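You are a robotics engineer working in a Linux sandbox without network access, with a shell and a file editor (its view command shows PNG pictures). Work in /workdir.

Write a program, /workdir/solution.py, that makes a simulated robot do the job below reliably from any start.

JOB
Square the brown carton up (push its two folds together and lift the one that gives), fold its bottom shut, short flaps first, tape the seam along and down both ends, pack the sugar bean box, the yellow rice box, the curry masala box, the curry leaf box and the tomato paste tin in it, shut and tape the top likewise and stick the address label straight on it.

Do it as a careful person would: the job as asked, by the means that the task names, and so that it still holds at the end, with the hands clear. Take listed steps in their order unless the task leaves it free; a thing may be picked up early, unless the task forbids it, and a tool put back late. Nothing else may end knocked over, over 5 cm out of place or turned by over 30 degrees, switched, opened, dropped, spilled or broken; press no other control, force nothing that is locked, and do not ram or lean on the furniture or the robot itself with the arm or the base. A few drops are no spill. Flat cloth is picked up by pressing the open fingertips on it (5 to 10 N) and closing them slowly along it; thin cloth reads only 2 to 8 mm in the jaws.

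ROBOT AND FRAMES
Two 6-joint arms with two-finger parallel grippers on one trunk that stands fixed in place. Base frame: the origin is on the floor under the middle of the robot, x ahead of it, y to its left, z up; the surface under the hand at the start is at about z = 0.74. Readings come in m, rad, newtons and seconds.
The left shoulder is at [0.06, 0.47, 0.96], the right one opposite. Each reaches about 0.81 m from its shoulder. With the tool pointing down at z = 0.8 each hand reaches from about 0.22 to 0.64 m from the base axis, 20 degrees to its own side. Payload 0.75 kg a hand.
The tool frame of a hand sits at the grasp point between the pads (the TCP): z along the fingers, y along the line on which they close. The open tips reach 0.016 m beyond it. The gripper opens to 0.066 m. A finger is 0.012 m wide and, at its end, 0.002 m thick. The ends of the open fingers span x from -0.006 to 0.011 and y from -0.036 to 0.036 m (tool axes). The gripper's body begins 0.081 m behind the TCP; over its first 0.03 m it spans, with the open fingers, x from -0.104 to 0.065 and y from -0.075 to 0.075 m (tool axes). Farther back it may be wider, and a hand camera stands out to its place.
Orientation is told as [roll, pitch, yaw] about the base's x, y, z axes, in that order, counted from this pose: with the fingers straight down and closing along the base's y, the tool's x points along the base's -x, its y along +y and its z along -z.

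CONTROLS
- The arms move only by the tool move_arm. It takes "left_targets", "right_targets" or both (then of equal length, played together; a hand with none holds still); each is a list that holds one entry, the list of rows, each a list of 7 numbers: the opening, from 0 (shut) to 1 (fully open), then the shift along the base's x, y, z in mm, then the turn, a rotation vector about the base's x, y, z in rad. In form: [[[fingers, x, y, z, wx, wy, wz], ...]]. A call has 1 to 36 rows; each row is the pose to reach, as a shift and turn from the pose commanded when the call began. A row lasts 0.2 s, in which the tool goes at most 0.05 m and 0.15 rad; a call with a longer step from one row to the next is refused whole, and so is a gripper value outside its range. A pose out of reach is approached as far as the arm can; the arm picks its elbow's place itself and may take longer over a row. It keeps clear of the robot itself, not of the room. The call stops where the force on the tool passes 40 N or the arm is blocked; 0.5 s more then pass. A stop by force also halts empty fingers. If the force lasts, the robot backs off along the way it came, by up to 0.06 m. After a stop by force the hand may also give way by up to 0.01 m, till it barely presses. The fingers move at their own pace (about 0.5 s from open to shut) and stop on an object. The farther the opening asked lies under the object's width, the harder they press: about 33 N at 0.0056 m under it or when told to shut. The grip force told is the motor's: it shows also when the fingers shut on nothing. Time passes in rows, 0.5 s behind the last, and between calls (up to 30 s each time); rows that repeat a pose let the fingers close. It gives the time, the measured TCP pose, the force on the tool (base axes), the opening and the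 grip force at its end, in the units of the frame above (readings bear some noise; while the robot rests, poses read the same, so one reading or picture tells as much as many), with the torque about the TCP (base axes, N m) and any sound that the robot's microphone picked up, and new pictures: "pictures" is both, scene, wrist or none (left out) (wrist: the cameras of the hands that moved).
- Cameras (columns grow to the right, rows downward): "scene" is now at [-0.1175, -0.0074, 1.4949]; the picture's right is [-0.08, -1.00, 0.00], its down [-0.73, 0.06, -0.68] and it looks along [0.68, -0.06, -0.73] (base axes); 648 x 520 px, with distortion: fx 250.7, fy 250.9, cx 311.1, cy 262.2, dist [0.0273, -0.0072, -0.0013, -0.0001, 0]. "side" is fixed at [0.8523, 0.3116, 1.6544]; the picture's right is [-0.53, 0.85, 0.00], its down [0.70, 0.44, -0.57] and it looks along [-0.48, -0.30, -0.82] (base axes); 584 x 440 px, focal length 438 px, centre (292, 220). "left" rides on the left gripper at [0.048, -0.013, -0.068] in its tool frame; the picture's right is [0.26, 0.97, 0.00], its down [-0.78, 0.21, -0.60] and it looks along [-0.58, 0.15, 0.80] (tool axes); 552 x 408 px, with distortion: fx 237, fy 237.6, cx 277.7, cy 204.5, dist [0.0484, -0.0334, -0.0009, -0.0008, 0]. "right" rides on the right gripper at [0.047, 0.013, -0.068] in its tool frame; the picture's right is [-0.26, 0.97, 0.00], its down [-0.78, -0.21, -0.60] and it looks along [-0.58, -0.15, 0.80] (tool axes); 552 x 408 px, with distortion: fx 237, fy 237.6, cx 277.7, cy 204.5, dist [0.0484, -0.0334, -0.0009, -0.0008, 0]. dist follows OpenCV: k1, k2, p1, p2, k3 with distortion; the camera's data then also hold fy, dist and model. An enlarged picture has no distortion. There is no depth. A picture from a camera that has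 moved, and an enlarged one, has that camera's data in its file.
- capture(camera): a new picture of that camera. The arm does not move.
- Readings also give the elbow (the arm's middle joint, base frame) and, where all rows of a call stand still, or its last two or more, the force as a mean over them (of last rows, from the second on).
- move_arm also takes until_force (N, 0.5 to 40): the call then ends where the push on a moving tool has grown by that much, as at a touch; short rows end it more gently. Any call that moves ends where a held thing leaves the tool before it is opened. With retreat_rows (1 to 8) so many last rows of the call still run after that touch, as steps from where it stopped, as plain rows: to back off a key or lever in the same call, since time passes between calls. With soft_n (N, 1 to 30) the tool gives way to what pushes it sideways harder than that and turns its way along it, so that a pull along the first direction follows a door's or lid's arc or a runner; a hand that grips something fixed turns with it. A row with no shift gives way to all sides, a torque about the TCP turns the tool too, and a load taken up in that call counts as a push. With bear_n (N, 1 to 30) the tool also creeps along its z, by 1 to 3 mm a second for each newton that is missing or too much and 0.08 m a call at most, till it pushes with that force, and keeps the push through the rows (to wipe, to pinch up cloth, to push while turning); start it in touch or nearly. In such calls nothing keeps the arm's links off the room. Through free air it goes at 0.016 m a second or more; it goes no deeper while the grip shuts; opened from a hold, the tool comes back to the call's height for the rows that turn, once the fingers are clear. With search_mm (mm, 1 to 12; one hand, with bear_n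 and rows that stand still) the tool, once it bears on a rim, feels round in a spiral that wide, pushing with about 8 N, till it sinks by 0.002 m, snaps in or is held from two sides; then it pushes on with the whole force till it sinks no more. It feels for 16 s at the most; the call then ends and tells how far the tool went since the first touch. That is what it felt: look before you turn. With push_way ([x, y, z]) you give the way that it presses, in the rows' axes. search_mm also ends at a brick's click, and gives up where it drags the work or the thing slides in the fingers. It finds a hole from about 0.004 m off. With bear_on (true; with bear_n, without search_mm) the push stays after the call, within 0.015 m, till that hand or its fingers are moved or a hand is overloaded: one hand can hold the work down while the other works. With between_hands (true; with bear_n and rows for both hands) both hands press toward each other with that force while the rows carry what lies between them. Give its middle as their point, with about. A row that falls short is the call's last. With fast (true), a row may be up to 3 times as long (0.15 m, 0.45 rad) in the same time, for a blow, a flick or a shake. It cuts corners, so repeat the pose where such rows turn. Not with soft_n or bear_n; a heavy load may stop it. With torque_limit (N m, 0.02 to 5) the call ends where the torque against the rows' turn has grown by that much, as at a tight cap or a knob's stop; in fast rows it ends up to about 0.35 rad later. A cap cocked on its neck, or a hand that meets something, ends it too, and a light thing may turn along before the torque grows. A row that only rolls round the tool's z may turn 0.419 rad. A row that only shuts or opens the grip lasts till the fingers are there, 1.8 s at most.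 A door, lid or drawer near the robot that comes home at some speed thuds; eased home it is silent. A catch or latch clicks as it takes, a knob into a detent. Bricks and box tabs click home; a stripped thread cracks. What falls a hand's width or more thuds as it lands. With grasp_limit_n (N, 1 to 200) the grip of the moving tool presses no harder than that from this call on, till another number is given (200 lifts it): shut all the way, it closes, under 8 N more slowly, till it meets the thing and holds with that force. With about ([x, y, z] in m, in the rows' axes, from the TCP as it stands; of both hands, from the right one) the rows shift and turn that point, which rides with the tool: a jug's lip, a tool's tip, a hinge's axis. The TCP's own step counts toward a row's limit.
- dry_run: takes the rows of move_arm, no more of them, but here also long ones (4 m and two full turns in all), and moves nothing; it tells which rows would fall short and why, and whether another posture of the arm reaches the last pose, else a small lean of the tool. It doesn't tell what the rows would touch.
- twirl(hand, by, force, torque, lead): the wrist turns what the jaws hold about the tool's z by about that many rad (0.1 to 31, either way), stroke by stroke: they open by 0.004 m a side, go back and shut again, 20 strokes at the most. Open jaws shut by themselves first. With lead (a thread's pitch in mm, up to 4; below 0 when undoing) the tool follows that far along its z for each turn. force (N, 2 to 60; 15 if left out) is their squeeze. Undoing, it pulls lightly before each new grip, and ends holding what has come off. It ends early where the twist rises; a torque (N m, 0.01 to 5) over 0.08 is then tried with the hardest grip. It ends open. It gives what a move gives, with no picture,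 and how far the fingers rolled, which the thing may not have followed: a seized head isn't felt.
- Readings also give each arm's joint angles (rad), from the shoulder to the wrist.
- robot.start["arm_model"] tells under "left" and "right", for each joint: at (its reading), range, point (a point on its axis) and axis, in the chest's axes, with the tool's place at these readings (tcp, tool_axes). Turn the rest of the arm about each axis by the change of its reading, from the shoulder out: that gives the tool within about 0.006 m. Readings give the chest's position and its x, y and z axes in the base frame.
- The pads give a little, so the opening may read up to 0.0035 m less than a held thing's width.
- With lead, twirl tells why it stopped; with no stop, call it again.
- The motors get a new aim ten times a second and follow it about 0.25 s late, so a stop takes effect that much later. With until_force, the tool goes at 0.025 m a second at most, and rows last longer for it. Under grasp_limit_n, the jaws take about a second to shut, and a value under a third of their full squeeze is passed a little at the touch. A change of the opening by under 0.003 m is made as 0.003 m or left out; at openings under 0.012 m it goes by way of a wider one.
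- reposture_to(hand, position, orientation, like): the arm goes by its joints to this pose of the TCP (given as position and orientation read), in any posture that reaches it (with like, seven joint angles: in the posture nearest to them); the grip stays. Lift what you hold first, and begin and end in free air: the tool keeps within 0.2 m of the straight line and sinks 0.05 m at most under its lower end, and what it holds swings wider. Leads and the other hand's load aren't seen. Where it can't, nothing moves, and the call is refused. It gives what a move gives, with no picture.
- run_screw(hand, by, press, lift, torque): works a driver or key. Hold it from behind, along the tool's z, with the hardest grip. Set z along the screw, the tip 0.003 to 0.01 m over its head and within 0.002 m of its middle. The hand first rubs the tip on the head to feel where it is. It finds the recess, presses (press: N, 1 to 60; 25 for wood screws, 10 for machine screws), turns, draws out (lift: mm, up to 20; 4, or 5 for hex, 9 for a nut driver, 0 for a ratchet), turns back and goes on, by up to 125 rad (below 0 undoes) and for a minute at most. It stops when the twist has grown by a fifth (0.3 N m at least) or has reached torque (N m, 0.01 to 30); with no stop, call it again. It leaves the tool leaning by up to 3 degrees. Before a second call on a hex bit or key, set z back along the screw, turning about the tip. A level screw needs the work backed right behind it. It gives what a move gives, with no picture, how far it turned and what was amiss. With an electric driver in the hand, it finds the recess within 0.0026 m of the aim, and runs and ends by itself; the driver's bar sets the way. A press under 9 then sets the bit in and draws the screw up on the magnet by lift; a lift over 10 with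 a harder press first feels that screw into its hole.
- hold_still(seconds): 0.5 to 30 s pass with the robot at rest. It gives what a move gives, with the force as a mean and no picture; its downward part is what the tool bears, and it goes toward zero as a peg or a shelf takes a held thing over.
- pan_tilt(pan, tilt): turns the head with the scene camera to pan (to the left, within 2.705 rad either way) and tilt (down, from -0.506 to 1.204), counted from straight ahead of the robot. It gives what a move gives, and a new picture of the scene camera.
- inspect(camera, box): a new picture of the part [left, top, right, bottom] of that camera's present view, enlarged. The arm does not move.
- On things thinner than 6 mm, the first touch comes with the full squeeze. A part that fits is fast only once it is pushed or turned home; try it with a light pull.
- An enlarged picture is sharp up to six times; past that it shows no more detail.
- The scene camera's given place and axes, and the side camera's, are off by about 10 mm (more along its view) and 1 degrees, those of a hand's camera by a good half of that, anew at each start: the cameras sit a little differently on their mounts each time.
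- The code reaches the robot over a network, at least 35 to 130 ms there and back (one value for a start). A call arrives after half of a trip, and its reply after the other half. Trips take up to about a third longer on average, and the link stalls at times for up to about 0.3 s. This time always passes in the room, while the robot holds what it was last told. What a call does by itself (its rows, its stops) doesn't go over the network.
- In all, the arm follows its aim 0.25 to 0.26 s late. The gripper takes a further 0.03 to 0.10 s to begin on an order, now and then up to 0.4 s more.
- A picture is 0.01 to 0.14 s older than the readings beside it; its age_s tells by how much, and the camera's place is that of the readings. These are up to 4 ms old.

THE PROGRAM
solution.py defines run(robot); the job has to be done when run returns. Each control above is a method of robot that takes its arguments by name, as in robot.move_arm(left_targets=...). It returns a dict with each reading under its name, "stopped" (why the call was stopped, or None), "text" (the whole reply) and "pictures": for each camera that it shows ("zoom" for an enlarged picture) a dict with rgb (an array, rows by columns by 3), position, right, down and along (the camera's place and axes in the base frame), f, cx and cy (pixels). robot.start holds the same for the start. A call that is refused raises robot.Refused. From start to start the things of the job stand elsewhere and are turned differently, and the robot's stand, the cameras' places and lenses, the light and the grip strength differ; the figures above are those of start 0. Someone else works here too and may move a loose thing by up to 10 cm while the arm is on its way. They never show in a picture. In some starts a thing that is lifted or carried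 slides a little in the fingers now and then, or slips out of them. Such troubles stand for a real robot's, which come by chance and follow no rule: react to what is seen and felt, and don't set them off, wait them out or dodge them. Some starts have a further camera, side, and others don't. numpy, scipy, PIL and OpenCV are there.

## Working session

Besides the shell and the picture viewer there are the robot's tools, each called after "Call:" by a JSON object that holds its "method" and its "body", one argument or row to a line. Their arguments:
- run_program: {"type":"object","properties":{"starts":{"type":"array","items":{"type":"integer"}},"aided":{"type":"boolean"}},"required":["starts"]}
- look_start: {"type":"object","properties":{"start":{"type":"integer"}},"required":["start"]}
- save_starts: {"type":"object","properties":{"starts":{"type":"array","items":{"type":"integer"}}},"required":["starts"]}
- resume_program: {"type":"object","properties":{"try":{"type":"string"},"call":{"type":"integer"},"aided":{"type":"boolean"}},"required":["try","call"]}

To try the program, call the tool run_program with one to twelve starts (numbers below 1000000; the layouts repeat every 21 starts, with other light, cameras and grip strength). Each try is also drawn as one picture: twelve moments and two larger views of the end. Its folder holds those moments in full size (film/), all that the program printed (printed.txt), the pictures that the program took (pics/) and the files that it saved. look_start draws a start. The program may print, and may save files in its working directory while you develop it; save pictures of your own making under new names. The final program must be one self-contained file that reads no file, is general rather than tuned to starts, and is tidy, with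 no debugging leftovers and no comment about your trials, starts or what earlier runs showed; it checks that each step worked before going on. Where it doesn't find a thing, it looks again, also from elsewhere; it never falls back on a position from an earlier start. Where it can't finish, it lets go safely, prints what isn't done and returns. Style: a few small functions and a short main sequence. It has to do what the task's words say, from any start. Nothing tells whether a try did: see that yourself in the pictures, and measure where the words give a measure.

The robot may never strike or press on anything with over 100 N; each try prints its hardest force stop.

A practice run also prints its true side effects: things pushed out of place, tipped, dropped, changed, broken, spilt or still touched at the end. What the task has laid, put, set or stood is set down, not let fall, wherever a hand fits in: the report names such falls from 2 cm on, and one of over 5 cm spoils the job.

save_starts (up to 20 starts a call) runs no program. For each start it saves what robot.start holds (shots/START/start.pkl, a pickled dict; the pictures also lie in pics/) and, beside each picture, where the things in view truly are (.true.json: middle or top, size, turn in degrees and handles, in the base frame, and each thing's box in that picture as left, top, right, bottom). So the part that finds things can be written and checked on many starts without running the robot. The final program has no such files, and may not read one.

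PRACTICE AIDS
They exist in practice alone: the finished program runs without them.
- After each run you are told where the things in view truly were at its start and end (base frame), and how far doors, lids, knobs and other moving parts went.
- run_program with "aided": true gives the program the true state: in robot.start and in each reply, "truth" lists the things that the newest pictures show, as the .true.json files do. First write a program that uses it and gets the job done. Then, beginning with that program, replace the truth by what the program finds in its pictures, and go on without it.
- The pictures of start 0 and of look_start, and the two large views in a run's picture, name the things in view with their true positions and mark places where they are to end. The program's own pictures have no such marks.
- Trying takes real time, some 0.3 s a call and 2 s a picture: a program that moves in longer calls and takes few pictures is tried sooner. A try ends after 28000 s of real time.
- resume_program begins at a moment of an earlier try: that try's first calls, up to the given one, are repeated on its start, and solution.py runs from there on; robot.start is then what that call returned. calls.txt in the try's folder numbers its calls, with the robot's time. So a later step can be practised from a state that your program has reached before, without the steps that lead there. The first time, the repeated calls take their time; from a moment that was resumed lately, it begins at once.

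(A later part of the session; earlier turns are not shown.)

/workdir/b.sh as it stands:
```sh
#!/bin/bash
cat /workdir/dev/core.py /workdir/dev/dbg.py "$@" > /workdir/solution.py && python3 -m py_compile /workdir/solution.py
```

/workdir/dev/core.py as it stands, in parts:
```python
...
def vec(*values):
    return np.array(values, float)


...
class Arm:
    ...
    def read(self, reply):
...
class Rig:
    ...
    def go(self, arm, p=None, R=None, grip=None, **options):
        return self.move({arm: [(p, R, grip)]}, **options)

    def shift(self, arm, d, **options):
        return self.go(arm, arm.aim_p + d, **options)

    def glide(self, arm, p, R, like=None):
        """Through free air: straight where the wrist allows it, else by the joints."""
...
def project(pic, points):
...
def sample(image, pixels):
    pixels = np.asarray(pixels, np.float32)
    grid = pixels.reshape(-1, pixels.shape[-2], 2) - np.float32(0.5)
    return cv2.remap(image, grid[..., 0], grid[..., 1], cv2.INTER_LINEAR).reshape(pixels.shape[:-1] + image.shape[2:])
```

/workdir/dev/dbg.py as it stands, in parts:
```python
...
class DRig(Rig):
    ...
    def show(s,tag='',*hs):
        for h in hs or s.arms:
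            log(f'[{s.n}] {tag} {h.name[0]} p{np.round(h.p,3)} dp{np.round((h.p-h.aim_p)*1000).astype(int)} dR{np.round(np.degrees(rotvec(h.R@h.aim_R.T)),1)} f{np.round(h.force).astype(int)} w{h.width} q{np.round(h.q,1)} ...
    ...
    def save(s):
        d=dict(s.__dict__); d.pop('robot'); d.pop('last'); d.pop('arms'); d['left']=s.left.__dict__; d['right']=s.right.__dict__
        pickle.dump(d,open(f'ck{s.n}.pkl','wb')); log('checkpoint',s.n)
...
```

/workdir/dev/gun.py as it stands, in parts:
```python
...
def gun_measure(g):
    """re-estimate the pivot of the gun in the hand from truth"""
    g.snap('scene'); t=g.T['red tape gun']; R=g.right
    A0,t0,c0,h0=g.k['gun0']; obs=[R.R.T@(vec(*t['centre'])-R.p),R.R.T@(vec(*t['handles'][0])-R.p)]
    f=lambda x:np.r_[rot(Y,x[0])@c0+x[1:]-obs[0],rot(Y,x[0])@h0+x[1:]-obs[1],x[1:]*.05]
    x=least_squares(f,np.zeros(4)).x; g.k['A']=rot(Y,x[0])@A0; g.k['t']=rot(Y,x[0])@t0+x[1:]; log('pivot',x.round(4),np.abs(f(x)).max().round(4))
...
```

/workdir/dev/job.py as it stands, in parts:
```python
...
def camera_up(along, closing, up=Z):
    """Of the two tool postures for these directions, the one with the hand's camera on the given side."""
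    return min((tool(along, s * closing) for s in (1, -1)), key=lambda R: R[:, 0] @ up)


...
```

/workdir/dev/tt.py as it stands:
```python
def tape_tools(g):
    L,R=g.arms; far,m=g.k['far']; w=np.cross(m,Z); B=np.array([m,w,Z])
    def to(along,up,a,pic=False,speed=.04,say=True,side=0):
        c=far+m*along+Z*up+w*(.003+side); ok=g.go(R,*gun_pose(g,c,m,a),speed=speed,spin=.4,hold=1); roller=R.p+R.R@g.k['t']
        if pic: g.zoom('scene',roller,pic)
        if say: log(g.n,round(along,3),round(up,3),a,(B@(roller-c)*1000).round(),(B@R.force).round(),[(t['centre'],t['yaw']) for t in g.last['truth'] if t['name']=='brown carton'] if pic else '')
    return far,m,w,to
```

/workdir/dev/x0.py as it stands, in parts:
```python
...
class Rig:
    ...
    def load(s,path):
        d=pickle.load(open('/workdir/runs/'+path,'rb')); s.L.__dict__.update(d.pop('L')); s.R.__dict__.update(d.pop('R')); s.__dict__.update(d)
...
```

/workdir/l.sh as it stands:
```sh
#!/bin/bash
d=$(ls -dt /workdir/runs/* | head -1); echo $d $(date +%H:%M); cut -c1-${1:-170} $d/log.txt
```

View /workdir/tmp/m.png

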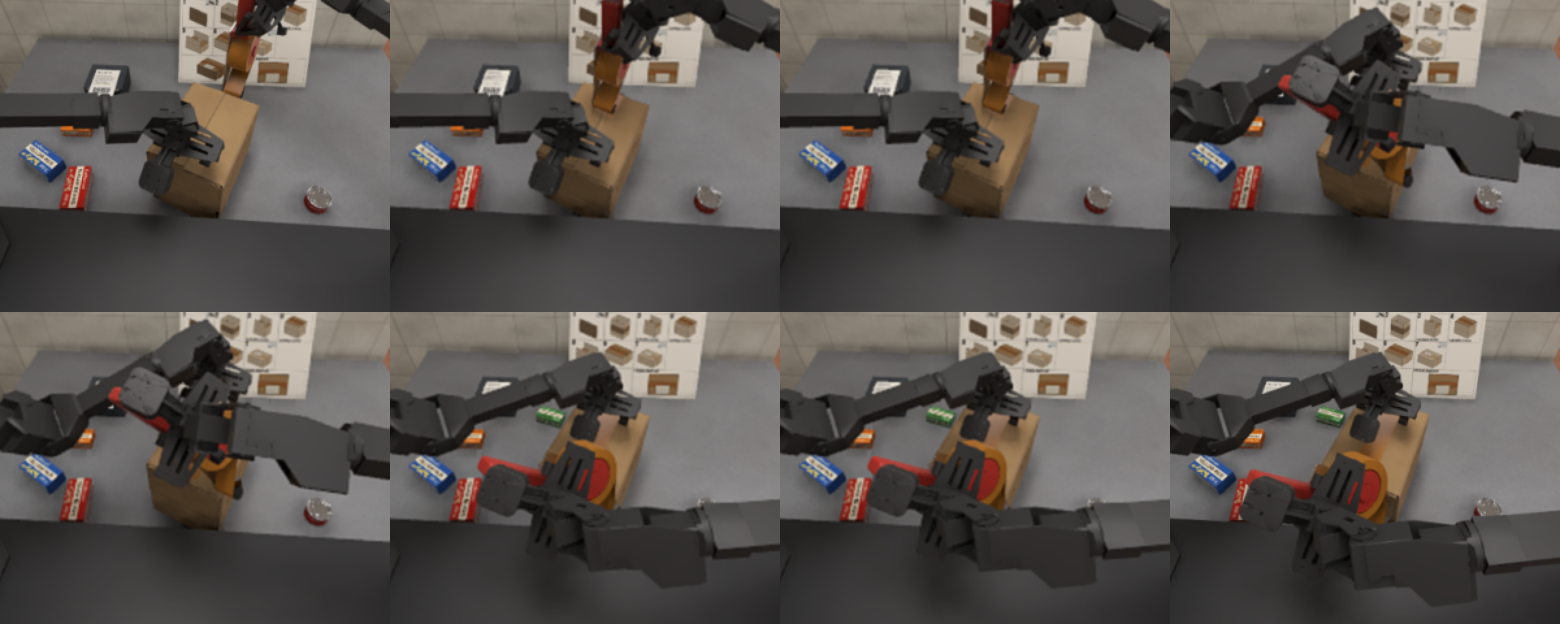

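```bash
cd /workdir && cat > dev/e31.py <<'E'
def run(robot):
    g=DRig(robot,'041_start11/ck139'); L,R=g.arms; far,m,w,to=tape_tools(g)
    to(-.016,-.048,3,say=0); to(.012,-.048,3)
    to(.012,-.012,3); to(.012,-.001,5,say=0); to(.014,.002,8,say=0); to(.03,-.006,10,say=0); to(.08,-.006,10)
    g.shift(L,Z*.05,speed=.06); Rp=camera_up(-Z-.35*w,m,w); q=far+m*.055+w*.05-.016*Rp[:,2]; g.go(L,vec(.38,.3,1.02)); g.glide(L,q+Z*.06+w*.2,Rp)
    to(.16,-.006,15); to(.23,-.006,25)
    g.go(L,q+Z*.03,free=True); g.go(L,q-Z*.016,speed=.05); g.show('pin',L); g.save()
    to(.245,-.004,30); to(.252,-.004,35); to(.254,-.012,45); to(.244,-.025,50); to(.238,-.035,50); to(.238,-.052,50,.14); g.save()
    for a in (44,38,32,26): to(.238,-.052,a)
    to(.29,-.045,35); to(.31,.03,50,.14); gun_measure(g)
E
./b.sh dev/gun.py dev/box.py dev/job.py dev/tt.py dev/e31.py
```

```text
(no output)
```

Call:
{"method": "resume_program", "body": {
  "try": "041_start11",
  "call": 139,
  "aided": true
}}

```text
start 11: the program ran to its end; ended at 268 s after 29 calls; force stops 0; side effects: pk carton back bottom is still touched; pk gun is still touched; picture: runs/045_start11/film.png
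truly, at the start (base frame, m): brown carton middle [0.376, 0.075, 0.742], turned -90.0 degrees; sugar bean box middle [0.261, 0.299, 0.761], turned -174.0 degrees; brown carton inside top [0.331, 0.075, 0.828], turned -90.0 degrees; yellow rice box middle [0.339, 0.416, 0.761], turned -121.0 degrees; curry masala box middle [0.463, 0.358, 0.755], turned 91.0 degrees; curry leaf box middle [0.564, 0.127, 0.754], turned -107.0 degrees; tomato paste tin middle [0.271, -0.285, 0.759], turned -90.0 degrees; address label middle [0.591, 0.3, 0.815], turned -90.0 degrees; brown carton back wall middle [0.376, -0.095, 0.752], turned to 178.0 degrees (shut 90.0, open 0.0); brown carton back bottom flap middle [0.282, -0.095, 0.752], turned to 0.0 degrees (shut 90.0, open 0.0); brown carton right bottom flap middle [0.286, -0.13, 0.745], turned to -0.0 degrees (shut 90.0, open 0.0); brown carton back top flap middle [0.47, -0.095, 0.752], turned to 0.0 degrees (shut 90.0, open 0.0); brown carton right top flap middle [0.466, -0.13, 0.745], turned to -0.0 degrees (shut 90.0, open 0.0); brown carton front bottom flap middle [0.282, 0.075, 0.742], turned to 0.0 degrees (shut 90.0, open 0.0); brown carton left wall middle [0.376, 0.11, 0.749], turned to 2.0 degrees (shut 90.0, open 0.0); brown carton left bottom flap middle [0.286, 0.11, 0.749], turned to 0.0 degrees (shut 90.0, open 0.0)
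truly, at the end (base frame, m): brown carton middle [0.306, -0.092, 0.876], turned -23.0 degrees; sugar bean box middle [0.261, 0.299, 0.761], turned -174.0 degrees; brown carton inside top [0.34, -0.012, 0.921], turned -23.0 degrees; yellow rice box middle [0.339, 0.416, 0.761], turned -121.0 degrees; curry masala box middle [0.463, 0.358, 0.755], turned 91.0 degrees; curry leaf box middle [0.564, 0.127, 0.754], turned -107.0 degrees; tomato paste tin middle [0.271, -0.285, 0.759], turned -90.0 degrees; address label middle [0.591, 0.3, 0.815], turned -90.0 degrees; brown carton right bottom flap middle [0.416, -0.042, 0.92], turned to 93.9 degrees (shut 90.0, open 0.0); brown carton back bottom flap middle [0.362, 0.025, 0.927], turned to 90.3 degrees (shut 90.0, open 0.0); red tape gun middle [0.102, 0.092, 1.093], turned -27.0 degrees; brown carton back wall middle [0.379, 0.065, 0.876], turned to 92.3 degrees (shut 90.0, open 0.0); brown carton front bottom flap middle [0.323, -0.053, 0.927], turned to 90.3 degrees (shut 90.0, open 0.0); brown carton left bottom flap middle [0.269, 0.015, 0.923], turned to 90.5 degrees (shut 90.0, open 0.0); brown carton right top flap middle [0.455, -0.061, 0.786], turned to 0.0 degrees (shut 90.0, open 0.0); brown carton left wall middle [0.23, 0.033, 0.876], turned to 87.7 degrees (shut 90.0, open 0.0)
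truly, parts that move: brown carton back wall turns from 90 (shut) to 0 (open) degrees: 178 at the start, 92.3 to 178 on the way, 92.3 at the end; brown carton back bottom flap turns from 90 (shut) to 0 (open) degrees: 0 at the start, 0 to 90.3 on the way, 90.3 at the end; brown carton right bottom flap turns from 90 (shut) to 0 (open) degrees: -0 at the start, -0 to 94 on the way, 93.9 at the end; brown carton back top flap turns from 90 (shut) to 0 (open) degrees: 0 at the start, 0 to 0 on the way, 0 at the end; brown carton right top flap turns from 90 (shut) to 0 (open) degrees: -0 at the start, -0 to -0 on the way, 0 at the end; brown carton front bottom flap turns from 90 (shut) to 0 (open) degrees: 0 at the start, 0 to 90.3 on the way, 90.3 at the end; brown carton left wall turns from 90 (shut) to 0 (open) degrees: 2 at the start, 2 to 87.7 on the way, 87.7 at the end; brown carton left bottom flap turns from 90 (shut) to 0 (open) degrees: 0 at the start, 0 to 90.5 on the way, 90.5 at the end
```

```bash
cd /workdir && ./l.sh 220; python3 mont.py last '*zoom*' 2 500
```

```text
/workdir/runs/045_start11 01:40
[141]  text: ['heard: rip']
141 0.012 -0.048 3 [-17.  -3.   1.] [-9.  8. -2.] 
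142 0.012 -0.012 3 [-17.  -2.   2.] [ 1. -9. -9.] 
[143]  text: ['heard: rip']
[146]  text: ['heard: rip, rip']
146 0.08 -0.006 10 [-5.  4. 17.] [-3.  7.  5.] 
[150]  text: ['heard: rip, rip']
150 0.16 -0.006 15 [-5.  5. 16.] [-0.  5.  4.] 
[151]  text: ['heard: rip, rip']
151 0.23 -0.006 25 [-8.  6. 14.] [-4. -6. -2.] 
[153] pin l p[0.426 0.012 0.943] dp[-2 -2 16] dR[-1.4 -0.4  0.5] f[ 1  1 12] w0.0661 q[0.8 0.8 0.8 0.3 1.4 1.9]
checkpoint 153
[154]  text: ['heard: rip']
154 0.245 -0.004 30 [-5.  4. 11.] [-4. -6. -3.] 
155 0.252 -0.004 35 [-5.  4. 10.] [-4. -6. -3.] 
156 0.254 -0.012 45 [-6.  5. 16.] [-4. -5.  0.] 
157 0.244 -0.025 50 [-8.  5. 25.] [1. 1. 7.] 
[158]  text: ['heard: rip']
158 0.238 -0.035 50 [-10.   6.  33.] [6. 6. 7.] 
[159]  text: ['heard: rip']
160 0.238 -0.052 50 [-17.  11.  40.] [ 4.  1. 13.] [([0.306, -0.092, 0.876], -23.0)]
checkpoint 160
161 0.238 -0.052 44 [-15.  11.  42.] [ 4.  6. 11.] 
162 0.238 -0.052 38 [-14.  12.  45.] [ 4.  3. 12.] 
163 0.238 -0.052 32 [-14.  13.  48.] [ 3.  4. 14.] 
164 0.238 -0.052 26 [-13.  15.  50.] [ 4.  4. 17.] 
[165]  text: ['heard: rip']
165 0.29 -0.045 35 [3. 4. 7.] [-1. -3. -4.] 
167 0.31 0.03 50 [1. 1. 3.] [-8. -9. -8.] [([0.306, -0.092, 0.876], -23.0)]
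pivot [-1.9149  0.0012  0.0035  0.0013] 0.0016
/workdir/runs/045_start11 2
```

View /workdir/tmp/m.png

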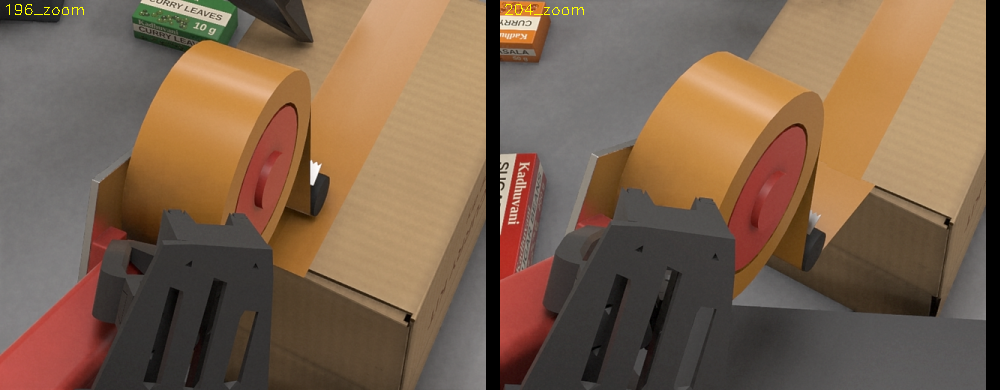

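```bash
cd /workdir && cat > dev/e32.py <<'E'
def run(robot):
    g=DRig(robot,'045_start11/ck153'); L,R=g.arms; far,m,w,to=tape_tools(g)
    to(.255,-.004,25); to(.27,-.004,30); to(.272,-.008,45,.14); to(.262,-.02,50); to(.246,-.02,50); to(.238,-.025,50); to(.238,-.055,50,.14); g.save()
    for a in (44,38,32,26): to(.238,-.055,a)
    to(.29,-.045,35); to(.31,.03,50,.14); gun_measure(g)
E
./b.sh dev/gun.py dev/box.py dev/job.py dev/tt.py dev/e32.py
```

```text
(no output)
```

Call:
{"method": "resume_program", "body": {
  "try": "045_start11",
  "call": 153,
  "aided": true
}}

```text
start 11: the program ran to its end; ended at 270 s after 17 calls; force stops 0; side effects: pk carton back bottom is still touched; pk gun is still touched; picture: runs/046_start11/film.png
truly, at the start (base frame, m): brown carton middle [0.376, 0.075, 0.742], turned -90.0 degrees; sugar bean box middle [0.261, 0.299, 0.761], turned -174.0 degrees; brown carton inside top [0.331, 0.075, 0.828], turned -90.0 degrees; yellow rice box middle [0.339, 0.416, 0.761], turned -121.0 degrees; curry masala box middle [0.463, 0.358, 0.755], turned 91.0 degrees; curry leaf box middle [0.564, 0.127, 0.754], turned -107.0 degrees; tomato paste tin middle [0.271, -0.285, 0.759], turned -90.0 degrees; address label middle [0.591, 0.3, 0.815], turned -90.0 degrees; brown carton back wall middle [0.376, -0.095, 0.752], turned to 178.0 degrees (shut 90.0, open 0.0); brown carton back bottom flap middle [0.282, -0.095, 0.752], turned to 0.0 degrees (shut 90.0, open 0.0); brown carton right bottom flap middle [0.286, -0.13, 0.745], turned to -0.0 degrees (shut 90.0, open 0.0); brown carton back top flap middle [0.47, -0.095, 0.752], turned to 0.0 degrees (shut 90.0, open 0.0); brown carton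 right top flap middle [0.466, -0.13, 0.745], turned to -0.0 degrees (shut 90.0, open 0.0); brown carton front bottom flap middle [0.282, 0.075, 0.742], turned to 0.0 degrees (shut 90.0, open 0.0); brown carton left wall middle [0.376, 0.11, 0.749], turned to 2.0 degrees (shut 90.0, open 0.0); brown carton left bottom flap middle [0.286, 0.11, 0.749], turned to 0.0 degrees (shut 90.0, open 0.0)
truly, at the end (base frame, m): brown carton middle [0.309, -0.094, 0.876], turned -22.0 degrees; sugar bean box middle [0.261, 0.299, 0.761], turned -174.0 degrees; brown carton inside top [0.341, -0.013, 0.921], turned -22.0 degrees; yellow rice box middle [0.339, 0.416, 0.761], turned -121.0 degrees; curry masala box middle [0.463, 0.358, 0.755], turned 91.0 degrees; curry leaf box middle [0.564, 0.127, 0.754], turned -107.0 degrees; tomato paste tin middle [0.271, -0.285, 0.759], turned -90.0 degrees; address label middle [0.591, 0.3, 0.815], turned -90.0 degrees; brown carton right bottom flap middle [0.418, -0.043, 0.92], turned to 93.9 degrees (shut 90.0, open 0.0); brown carton back bottom flap middle [0.363, 0.025, 0.927], turned to 90.3 degrees (shut 90.0, open 0.0); red tape gun middle [0.103, 0.095, 1.093], turned -24.0 degrees; brown carton back wall middle [0.379, 0.065, 0.876], turned to 92.2 degrees (shut 90.0, open 0.0); brown carton front bottom flap middle [0.325, -0.054, 0.927], turned to 90.3 degrees (shut 90.0, open 0.0); brown carton left bottom flap middle [0.27, 0.013, 0.923], turned to 90.2 degrees (shut 90.0, open 0.0); brown carton right top flap middle [0.457, -0.06, 0.787], turned to 0.0 degrees (shut 90.0, open 0.0); brown carton left wall middle [0.231, 0.031, 0.876], turned to 87.8 degrees (shut 90.0, open 0.0)
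truly, parts that move: brown carton back wall turns from 90 (shut) to 0 (open) degrees: 178 at the start, 92.2 to 178 on the way, 92.2 at the end; brown carton back bottom flap turns from 90 (shut) to 0 (open) degrees: 0 at the start, 0 to 90.3 on the way, 90.3 at the end; brown carton right bottom flap turns from 90 (shut) to 0 (open) degrees: -0 at the start, -0 to 94 on the way, 93.9 at the end; brown carton back top flap turns from 90 (shut) to 0 (open) degrees: 0 at the start, 0 to 0 on the way, 0 at the end; brown carton right top flap turns from 90 (shut) to 0 (open) degrees: -0 at the start, -0 to -0 on the way, 0 at the end; brown carton front bottom flap turns from 90 (shut) to 0 (open) degrees: 0 at the start, 0 to 90.3 on the way, 90.3 at the end; brown carton left wall turns from 90 (shut) to 0 (open) degrees: 2 at the start, 2 to 87.8 on the way, 87.8 at the end; brown carton left bottom flap turns from 90 (shut) to 0 (open) degrees: 0 at the start, 0 to 90.3 on the way, 90.2 at the end
```

```bash
cd /workdir && ./l.sh 220; python3 mont.py last '*zoom*' 3 460
```

```text
/workdir/runs/046_start11 01:42
[154]  text: ['heard: rip']
154 0.255 -0.004 25 [-7.  5. 12.] [-4. -7. -2.] 
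155 0.27 -0.004 30 [1. 2. 3.] [-4. -7. -7.] 
157 0.272 -0.008 45 [1. 1. 2.] [-6. -8. -6.] [([0.306, -0.092, 0.876], -23.0)]
158 0.262 -0.02 50 [1. 0. 1.] [ 1.  1. -2.] 
159 0.246 -0.02 50 [10.  1.  0.] [10.  9. -3.] 
[160]  text: ['heard: rip']
160 0.238 -0.025 50 [15.  1. -2.] [11.  9. -3.] 
[161]  text: ['heard: rip']
162 0.238 -0.055 50 [15.  1. -2.] [ 6.  0. -1.] [([0.307, -0.093, 0.876], -22.0)]
checkpoint 162
[163]  text: ['heard: snap']
163 0.238 -0.055 44 [15.  1. -3.] [10.  9. -6.] 
164 0.238 -0.055 38 [17.  1.  1.] [10.  8. -2.] 
165 0.238 -0.055 32 [19.  3.  6.] [10.  7.  0.] 
166 0.238 -0.055 26 [22.  4. 11.] [9. 6. 2.] 
167 0.29 -0.045 35 [1. 2. 3.] [-4. -7. -6.] 
169 0.31 0.03 50 [1. 0. 3.] [-8. -9. -8.] [([0.309, -0.094, 0.876], -22.0)]
pivot [-4.1064 -0.0007  0.003   0.0018] 0.0023
/workdir/runs/046_start11 3
```

View /workdir/tmp/m.png

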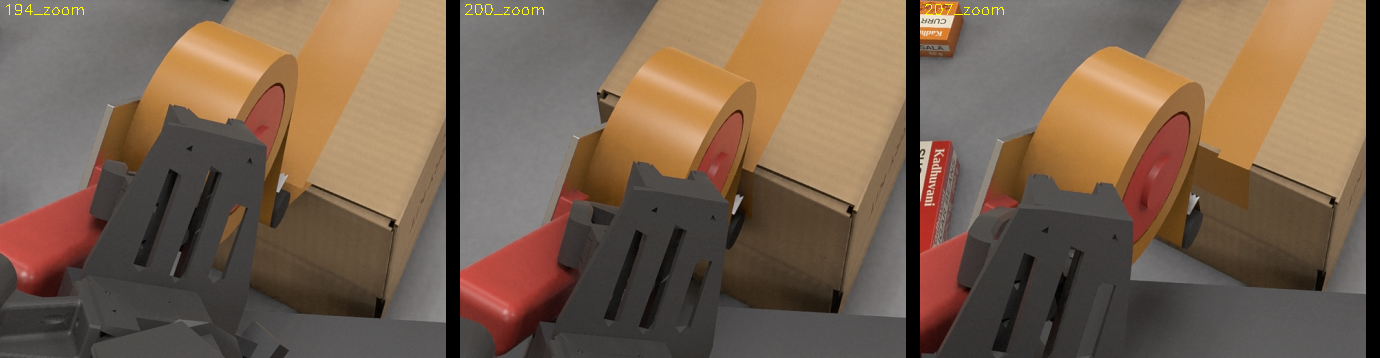

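```bash
cd /workdir
cat tmp/cal1.py tmp/cal2.py; sed -n '/^def run/,$p' runs/026_start11/solution.py; cat dev/e7.py dev/e9.py
```

```text
import sys,pickle; sys.path.insert(0,'/workdir/dev')
from core import *
np.set_printoptions(precision=4,suppress=True,linewidth=200)
def segs():
    S=[]
    for s in(1,-1):
        S+=[((-.115,s*.1365,.004),(.045,s*.1365,.004),(0,s,0)),((.06,s*.1365,.013),(.285,s*.1365,.013),(0,s,0))]
    S+=[((-.1215,-.045,.005),(-.1215,.045,.005),(-1,0,0)),((.2915,-.045,.012),(.2915,.045,.012),(1,0,0))]
    for s in(1,-1):
        S+=[((-.118,s*.06,.005),(-.118,s*.13,.005),(-1,0,0)),((.288,s*.06,.012),(.288,s*.13,.012),(1,0,0))]
    return S
def model(T):
    c=T['brown carton']; a=np.radians(c['yaw']); u=vec(np.cos(a),np.sin(a),0); n=np.cross(Z,u); C=vec(*c['centre']); C[2]=.74
    B=np.array([u,n,Z]); P=[];N=[]
    for a,b,o in segs():
        a,b,o=map(np.array,(a,b,o)); k=int(np.linalg.norm(b-a)/.005)
        P+=[C+(a+(b-a)*t)@B for t in np.linspace(0,1,k)]; N+=[np.cross(Z,o)@B]*k
    return np.array(P),np.array(N)
def feats(rgb):
    f=cv2.GaussianBlur(rgb.astype(np.float32),(0,0),.7); return (f[...,0]-f[...,2]), f.sum(2)/3
def search(cc,P,N,img,lum,rng,mask):
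    H,W=img.shape
    uv=project(cc,P); t=project(cc,P+N*.001)-uv; t/=np.linalg.norm(t,axis=1)[:,None]; nn=np.c_[-t[:,1],t[:,0]]
    s=np.arange(-rng-3,rng+3.1,.5); pts=uv[:,None]+nn[:,None]*s[None,:,None]
    pr=sample(img,pts); m=sample(mask,pts)
    gr=pr[:,:-4]-pr[:,4:]; gr[(np.maximum(m[:,:-4],m[:,4:])>0)]=0; gr[:,:4]=0; gr[:,-4:]=0
    k=gr.argmax(1); i=np.arange(len(k)); ok=(gr[i,k]>14)&(uv>6).all(1)&(uv<[W-6,H-6]).all(1)&(m[:,len(s)//2]==0)
    a,b,c=gr[i,k-1],gr[i,k],gr[i,np.minimum(k+1,gr.shape[1]-1)]; sub=np.clip(.5*(a-c)/np.minimum(a-2*b+c,-1e-6),-1,1)*.5
    return ok,uv+nn*(s[k+2]+sub)[:,None],nn
def fitcam(c,T,mask,x=None,ranges=(25,15,8,5,3,3)):
    P,N=model(T); img,lum=feats(c['rgb']); x=np.zeros(6) if x is None else x
    mv=lambda x:moved_camera(c,x[:3],x[3:])
    for rng in ranges:
        ok,tg,nn=search(mv(x),P,N,img,lum,rng,mask)
        f=lambda x:np.r_[((project(mv(x),P[ok])-tg[ok])*nn[ok]).sum(1),x[:3]/.03,x[3:]/.1]
        r=least_squares(f,x,loss='cauchy',f_scale=max(.7,rng/5)); x=r.x
    good=np.abs(r.fun[:-6])<1
    return x,good.sum(),np.median(np.abs(r.fun)),(P[ok][good],tg[ok][good],nn[ok][good])
if __name__=='__main__':
  out={}
  for run in ('026_start11','026_start5','026_start2'):
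    D,T=pickle.load(open(f'/workdir/runs/{run}/D.pkl','rb'))
    for h in ('left','right'):
        V=[d for d in D if d['kind']==h]
        lum=np.percentile([feats(d['pic']['rgb'])[1] for d in V],80,axis=0)
        mask=cv2.dilate((lum<.62*np.median(lum[:150])).astype(np.uint8),np.ones((7,7))).astype(np.float32)
        cv2.imwrite(f'/workdir/tmp/mask_{h}.png',mask*255)
        for d in V:
            x,n,e,obs=fitcam(d['pic'],T,mask); c=d['pic']
            tcp=x[:3]+np.cross(x[3:],d['p']-c['position'])
            c=dict(c); c.pop('rgb'); out.setdefault((run,h),[]).append(dict(d,pic=c,x=x,n=n,e=e,obs=obs))
            if run=='026_start5' and h=='right': print(h[0],'tcp',np.round(tcp*1000),'tool',np.round(np.degrees(d['R'].T@x[3:]),1),n,round(e,2),np.round(d['q'],1))
  pickle.dump(out,open('/workdir/tmp/cal.pkl','wb'))
import sys,pickle; sys.path.insert(0,'/workdir/dev')
from core import *
np.set_printoptions(precision=2,suppress=True,linewidth=200)
out=pickle.load(open('/workdir/tmp/cal.pkl','rb'))
def prep(h,V):
    a=Arm(h,1 if h=='right' else -1)
    for d in V:
        d['own']=a.terms(d['q'],np.zeros(6))[1]
        d['t']=d['R'].T@(d['pic']['position']-d['p']); d['A']=d['R'].T@camera_axes(d['pic'])
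        d['lag']=joints_for(a.side,*d['sent'],d['q'])-d['q']
    return a.side
def cam(side,d,P):
    q=d['q']+P['off']+P['comp']*d['own']+P['back']*np.tanh(d['own']/P.get('w',.02))+P['lag']*d['lag']+P['sin']*np.sin(d['q'])+P['cos']*np.cos(d['q'])+P['gain']*d['q']
    p,R,pts,ax=chain(side,q)
    p=p+P['len'][0]*unit(pts[2]-pts[0])+P['len'][1]*unit(pts[3]-pts[2])
    B=turn(P['base'][3:]); p=pts[0]+B@(p-pts[0])+P['base'][:3]; R=B@R
    A=R@turn(P['mount'][3:])@d['A']
    return dict(d['pic'],position=p+R@(d['t']+P['mount'][:3]),right=A[:,0],down=A[:,1],along=A[:,2])
SIG=dict(off=[.03]*6,mount=[.01]*3+[.02]*3,comp=[1e-9,.003,.005,.02,.02,1e-9],back=[1e-9,.01,.01,.01,.01,1e-9],lag=[.5]*6,base=[.005]*3+[.01]*3,sin=[.01]*6,cos=[.01]*6,gain=[.01]*6,len=[.003]*6)
def fit(side,V,keys):
    def P(x):
        r={k:np.zeros(6) for k in SIG}; r.update({k:x[6*i:6*i+6]*SIG[k] for i,k in enumerate(keys)}); return r
    def res(x):
        p=P(x); return np.concatenate([((project(cam(side,d,p),d['obs'][0][::4])-d['obs'][1][::4])*d['obs'][2][::4]).sum(1) for d in V]+[x*.5])
    r=least_squares(res,np.zeros(6*len(keys)),loss='soft_l1'); return P(r.x),np.sqrt(np.mean(r.fun**2))
if __name__=='__main__':
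  for (run,h),V in out.items():
    V=[d for d in V if d['n']>100 and d['e']<.35]; side=prep(h,V)
    tc=np.array([d['x'][:3]+np.cross(d['x'][3:],d['p']-d['pic']['position']) for d in V])
    print(run,h,len(V),'raw tcp rms',np.sqrt((tc**2).sum(1).mean())*1000)
    for keys in (['mount'],['off','mount'],['off','mount','comp'],['off','mount','back'],['off','mount','comp','back'],['off','mount','comp','back','lag'],['off','mount','comp','back','base'],['off','mount','comp','back','gain'],['off','mount','comp','back','sin','cos']):
        p,e=fit(side,V,keys); print('  ',keys[2:],round(e,2),*([f'{k} {p[k]*1000}' for k in keys] if len(keys)==4 and keys[-1]=='back' else []))
def run(robot):
    g=DRig(robot); L,R=g.arms; park(g)
    C,u,n=flat_truth(g); M=C+u*.085; rs=np.random.RandomState(1); D=[]
    D.append(dict(kind='scene',pic=g.snap('scene')))
    T=dict(g.T)
    for a in g.arms:
        views=[]
        while len(views)<36:
            az=rs.uniform(0,2*np.pi); el=np.radians(rs.uniform(35,90)); d=vec(np.cos(az)*np.cos(el),np.sin(az)*np.cos(el),-np.sin(el))
            p,Rt=cam_pose(g,a,M+vec(*rs.uniform(-.06,.06,2),0),d,rs.uniform(.27,.38),up=unit(rs.randn(3)))
            q=joints_for(a.side,p,Rt)
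            if len(views)%2: q=wrap(q*[1,1,1,1,-1,1]+[0,0,0,np.pi,0,np.pi])
            w=p-.2*Rt[:,2]
            if joint_margin(q)>.12 and p[2]>.93 and w[2]>.95 and p[0]<.58 and p[0]>.2 and w[0]<.58 and w[0]>.12 and p[1]*a.side<.15 and w[1]*a.side<.15: views.append((p,Rt,q))
        cur=a.q
        while views:
            k=min(range(len(views)),key=lambda k:norm(views[k][2]-cur)); p,Rt,cur=views.pop(k)
            try: g.anchor(a,p,Rt,cur)
            except robot.Refused as e: log('refused',str(e)[:100]); continue
            D.append(dict(kind=a.name,pic=g.snap(a.name),q=a.q.copy(),p=a.p.copy(),R=a.R.copy(),aim=a.aim_q.copy(),sent=a.sent,f=a.force))
        g.anchor(a,vec(.33,-.42*a.side,1.05),DOWN,joints_for(a.side,vec(.33,-.42*a.side,1.05),DOWN))
    pickle.dump((D,T),open('D.pkl','wb'))
def run(robot):
    g=DRig(robot); L,R=g.arms; park(g)
    C,u,n=flat_truth(g)
    lf=C-u*.122; rf=C+u*.292
    RL=tool(-Z+u*.5,-u); RR=tool(-Z-u*.5,-u)
    tl=lambda p:p-.016*RL[:,2]; tr=lambda p:p-.016*RR[:,2]
    g.move({L:[(tl(lf-u*.015+Z*.12),RL,0),(tl(lf-u*.015+Z*.03),)],R:[(tr(rf+u*.015+Z*.12),RR,0),(tr(rf+u*.015+Z*.03),)]},free=True)
    g.move({L:[(tl(lf-u*.015-Z*.007),)],R:[(tr(rf+u*.012),)]},speed=.05); g.show('down')
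    pl,pr=[vec(*h.aim_p[:2],h.p[2]) for h in (L,R)]
    g.move({L:[(pl+Z*.002,)],R:[(pr+Z*.002,)]}); g.save()
    for hl,hr in ((.0015,.008),(.0015,.0095),(.0015,.0065),(.003,.008)):
        g.move({L:[(pl+Z*hl,)],R:[(pr+Z*hr,)]},speed=.05); g.settle(L,R,within=.001)
        for k in range(12):
            d=.006 if k<1 else .002
            g.move({L:[(L.aim_p+u*d+Z*(pl[2]+hl-L.p[2]),)],R:[(R.aim_p-u*d+Z*(pr[2]+hr-R.p[2]),)]},speed=.03)
            if min(-L.force@u,R.force@u)>20: break
        g.show(f'push {hl} {hr} {k}'); g.zoom('scene',rf,.06); g.ang()
        for k in range(3):
            g.shift(R,Z*.007-u*.001,speed=.03); g.snap('scene'); g.ang(f'{R.force} {R.p[2]-pr[2]:.4f}')
        if g.T['left wall']['now']>4: g.save(); break
        g.shift(R,-Z*.02,speed=.03); g.move({L:[(pl+Z*hl,)],R:[(pr+Z*hr,)]},speed=.05)
def run(robot):
    g=DRig(robot,'010_start11/ck27'); L,R=g.arms
    C,u,n=flat_truth(g)
    hinge=C+u*.12+Z*.0035; RR=R.aim_R
    tip0=R.p+.016*R.R[:,2]
    t0=np.radians(9.1); off=tip0-(hinge+.17*(u*np.cos(t0)+Z*np.sin(t0)))
    def at(th,r=.17,inn=0):
        t=np.radians(th); return hinge+r*(u*np.cos(t)+Z*np.sin(t))+off-u*inn-.016*RR[:,2]
    look=lambda tag:(g.zoom('scene',C+u*.02+Z*.08,.3),g.ang(tag),g.show(tag,R))
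    g.move({R:[(at(15,inn=.008),),(at(22,inn=.006),),(at(30,.168,inn=.005),),(at(40,.167,.003),),(at(50,.166),)]},speed=.04)
    tip=L.p+.016*L.R[:,2]; RL=tool(-Z+u*.9,-u)
    g.go(L,tip+u*.004+Z*.008-.016*RL[:,2],RL,spin=.3); look(50); g.show('',L)
    def arc(a,b,r=.166): g.move({R:[(at(t,r),) for t in np.linspace(a,b,int(abs(a-b)/8)+2)[1:]]},speed=.06)
    arc(50,75); look(75)
    arc(75,90,.16); look(90); g.show('',L)
    g.go(L,L.aim_p-u*.08+Z*.1); g.go(L,vec(.33,.42,1.05),DOWN); look('free')
    g.save()
    arc(90,120,.162); look(120); g.save()
    arc(120,90,.17); look(90)
    arc(90,70,.17); look(70)
    arc(70,50,.17); look(50)
```

```bash
cd /workdir && cat > tmp/col.py <<'E'
import pickle,json,glob
exec(open('dev/core.py').read())
np.set_printoptions(precision=2,suppress=True,linewidth=200)
def truth(s):
    T={t['name']:t for f in sorted(glob.glob(f'/workdir/shots/{s}/pics/*.true.json')) for t in json.load(open(f))['things']}
    i=T['brown carton inside']; a=np.radians(i['yaw']); u=vec(np.cos(a),np.sin(a),0); n=np.cross(Z,u); C=vec(*i['top'])+.045*n; C[2]=.74
    return T,C,u,n
if __name__=='__main__':
  for s in range(20):
    st=pickle.load(open(f'shots/{s}/start.pkl','rb')); pic=st['pictures']['scene']; T,C,u,n=truth(s)
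    g=np.array([[x,y,.74] for x in np.arange(.3,.62,.01) for y in np.arange(-.5,.55,.01)])
    c=sample(pic['rgb'].astype(np.float32),project(pic,g)); sat=(c.max(1)-c.min(1))/c.max(1)
    t=np.median(c[(sat<.3)&(c.max(1)>np.percentile(c.max(1),30))],0)
    def hsv(p):
        k=np.median(sample(pic['rgb'].astype(np.float32),project(pic,p)),0)/t
        return cv2.cvtColor(k.astype(np.float32)[None,None],cv2.COLOR_RGB2HSV)[0,0]
    card=hsv(np.array([C+a*u+b*n for a in np.linspace(-.1,.25,9) for b in np.linspace(-.11,0,5)]))
    print(s,t.round(),card,round(pic['f']),pic['position'],st['head pan, tilt'],T['sugar bean box']['centre'][2],T['address label']['centre'][2],'side' in st['pictures'],round(st['pictures']['left']['f']),st['pictures']['left']['rgb'].shape,pic['rgb'].shape)
E
python3 tmp/col.py
```

```text
0 [104. 100.  91.] [32.6   0.44  1.26] 251 [-0.12 -0.01  1.49] [-0.082, 0.824] 0.761 0.815 True 237 (408, 552, 3) (520, 648, 3)
1 [130. 126. 123.] [34.26  0.43  1.18] 257 [-0.12  0.01  1.49] [0.113, 0.84] 0.761 0.815 True 237 (408, 552, 3) (520, 648, 3)
2 [134. 128. 121.] [34.4   0.43  1.26] 312 [-0.11 -0.    1.5 ] [-0.028, 0.777] 0.761 0.815 True 237 (408, 552, 3) (520, 648, 3)
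3 [130. 123. 111.] [35.18  0.43  1.17] 260 [-0.13  0.01  1.48] [0.192, 1.009] 0.761 0.815 True 237 (408, 552, 3) (520, 648, 3)
4 [139. 141. 140.] [32.92  0.44  1.14] 320 [-0.12 -0.    1.49] [-0.007, 0.922] 0.761 0.815 True 237 (408, 552, 3) (520, 648, 3)
5 [123. 118. 111.] [32.42  0.43  1.17] 281 [-0.12  0.01  1.49] [0.117, 0.852] 0.761 0.815 True 237 (408, 552, 3) (520, 648, 3)
6 [108. 110. 108.] [33.35  0.43  1.21] 253 [-0.11  0.01  1.5 ] [0.061, 0.737] 0.761 0.815 True 237 (408, 552, 3) (520, 648, 3)
7 [105. 104. 100.] [33.68  0.44  1.29] 265 [-0.13  0.01  1.48] [0.136, 0.956] 0.761 0.815 True 237 (408, 552, 3) (520, 648, 3)
8 [133. 127. 118.] [33.32  0.43  1.23] 323 [-0.12  0.01  1.49] [0.134, 0.899] 0.761 0.815 True 237 (408, 552, 3) (520, 648, 3)
9 [133. 130. 126.] [33.81  0.43  1.27] 316 [-0.12  0.01  1.49] [0.141, 0.859] 0.761 0.815 True 237 (408, 552, 3) (520, 648, 3)
10 [139. 130. 125.] [33.18  0.43  1.11] 261 [-0.13 -0.    1.48] [-0.009, 0.993] 0.761 0.815 True 237 (408, 552, 3) (520, 648, 3)
11 [126. 123. 123.] [33.    0.42  1.2 ] 328 [-0.12  0.01  1.5 ] [0.066, 0.812] 0.761 0.815 True 237 (408, 552, 3) (520, 648, 3)
12 [176. 159. 144.] [35.38  0.43  1.15] 271 [-0.12  0.    1.49] [0.056, 0.883] 0.761 0.815 True 237 (408, 552, 3) (520, 648, 3)
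13 [108. 109. 111.] [34.68  0.44  1.26] 268 [-0.13 -0.01  1.48] [-0.164, 0.944] 0.761 0.815 True 237 (408, 552, 3) (520, 648, 3)
14 [142. 141. 138.] [32.72  0.43  1.12] 268 [-0.12  0.02  1.49] [0.183, 0.911] 0.761 0.815 True 237 (408, 552, 3) (520, 648, 3)
15 [124. 133. 138.] [33.4   0.44  1.24] 347 [-0.11  0.01  1.5 ] [0.056, 0.763] 0.761 0.815 True 237 (408, 552, 3) (520, 648, 3)
16 [114. 115. 120.] [33.11  0.43  1.22] 263 [-0.12  0.03  1.49] [0.309, 0.829] 0.761 0.815 True 237 (408, 552, 3) (520, 648, 3)
17 [126. 123. 116.] [33.33  0.43  1.23] 311 [-0.13  0.02  1.49] [0.29, 0.897] 0.761 0.815 True 237 (408, 552, 3) (520, 648, 3)
18 [139. 130. 123.] [34.34  0.43  1.18] 262 [-0.12  0.02  1.49] [0.183, 0.916] 0.761 0.815 True 237 (408, 552, 3) (520, 648, 3)
19 [112. 117. 125.] [32.66  0.44  1.18] 273 [-0.12 -0.    1.49] [-0.042, 0.92] 0.761 0.815 True 237 (408, 552, 3) (520, 648, 3)
```

```bash
cd /workdir && python3 - <<'E'
import cv2,numpy as np
def probe(f,tab,pts):
    im=cv2.imread(f)[...,::-1].astype(np.float32); H,W=im.shape[:2]
    g=lambda x,y:np.median(im[int(y*H)-3:int(y*H)+4,int(x*W)-3:int(x*W)+4].reshape(-1,3),0)
    t=g(*tab); print(f,t)
    for n,p in pts.items(): print('  ',n,cv2.cvtColor((g(*p)/t)[None,None],cv2.COLOR_RGB2HSV)[0,0].round(2))
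probe('runs/046_start11/pics/207_zoom.png',(.2,.15),dict(top=(.92,.35),wall=(.85,.7),tapetop=(.82,.15),tapewall=(.7,.5),roll=(.4,.3),rollside=(.58,.25),hub=(.55,.42),handle=(.05,.85),sugar=(.085,.5),masala=(.07,.12),plate=(.85,.95),finger=(.2,.9),shadow=(.45,.1)))
probe('runs/041_start11/pics/150_scene.png',(.7,.55),dict(floor=(.95,.6),wall=(.3,.25),rail=(.5,.135),top=(.55,.53),side=(.55,.66),roll=(.66,.57),hub=(.685,.575),handle=(.735,.68),leaflet=(.65,.33),base=(.5,.85)))
probe('runs/043_start11/pics/225_zoom.png',(.2,.5),dict(green=(.2,.23),top=(.8,.6),tape=(.58,.76),band=(.65,.42)))
probe('runs/041_start11/pics/171_zoom.png',(.15,.6),dict(leafletbox=(.42,.65),leaflettop=(.72,.62),leaflettape=(.7,.67),lflat=(.33,.25),handle=(.6,.12),roll=(.56,.5)))
E
```

```text
runs/046_start11/pics/207_zoom.png [104. 102. 101.]
   top [34.61  0.42  1.73]
   wall [31.88  0.47  0.65]
   tapetop [29.99  0.62  1.83]
   tapewall [29.71  0.78  0.78]
   roll [31.66  0.66  1.91]
   rollside [28.63  0.65  1.29]
   hub [4.2  0.68 1.16]
   handle [3.44 0.75 1.29]
   sugar [3.4921e+02 5.0000e-02 6.8000e-01]
   masala [21.98  0.75  0.99]
   plate [2.9088e+02 1.0000e-02 7.0000e-01]
   finger [3.5549e+02 1.2000e-01 1.4000e-01]
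   shadow [4.551e+01 2.000e-02 8.100e-01]
runs/041_start11/pics/150_scene.png [123. 110.  99.]
   floor [17.29  0.29  1.11]
   wall [1.8818e+02 6.0000e-02 1.2900e+00]
   rail [37.11  0.29  1.72]
   top [38.81  0.31  1.33]
   side [38.13  0.28  1.24]
   roll [33.23  0.64  1.37]
   hub [1.56 0.64 1.39]
   handle [359.6    0.66   0.91]
   leaflet [2.0749e+02 9.0000e-02 1.8600e+00]
   base [2.1434e+02 1.7000e-01 8.0000e-01]
runs/043_start11/pics/225_zoom.png [115. 114. 113.]
   green [120.85   0.28   1.02]
   top [32.71  0.44  1.48]
   tape [30.5   0.75  1.47]
   band [31.74  0.81  1.1 ]
runs/041_start11/pics/171_zoom.png [100.  98.  99.]
   leafletbox [29.77  0.43  0.69]
   leaflettop [26.87  0.69  1.07]
   leaflettape [33.3   0.49  1.06]
   lflat [31.88  0.42  0.8 ]
   handle [5.77 0.77 0.86]
   roll [30.9   0.76  1.15]
```

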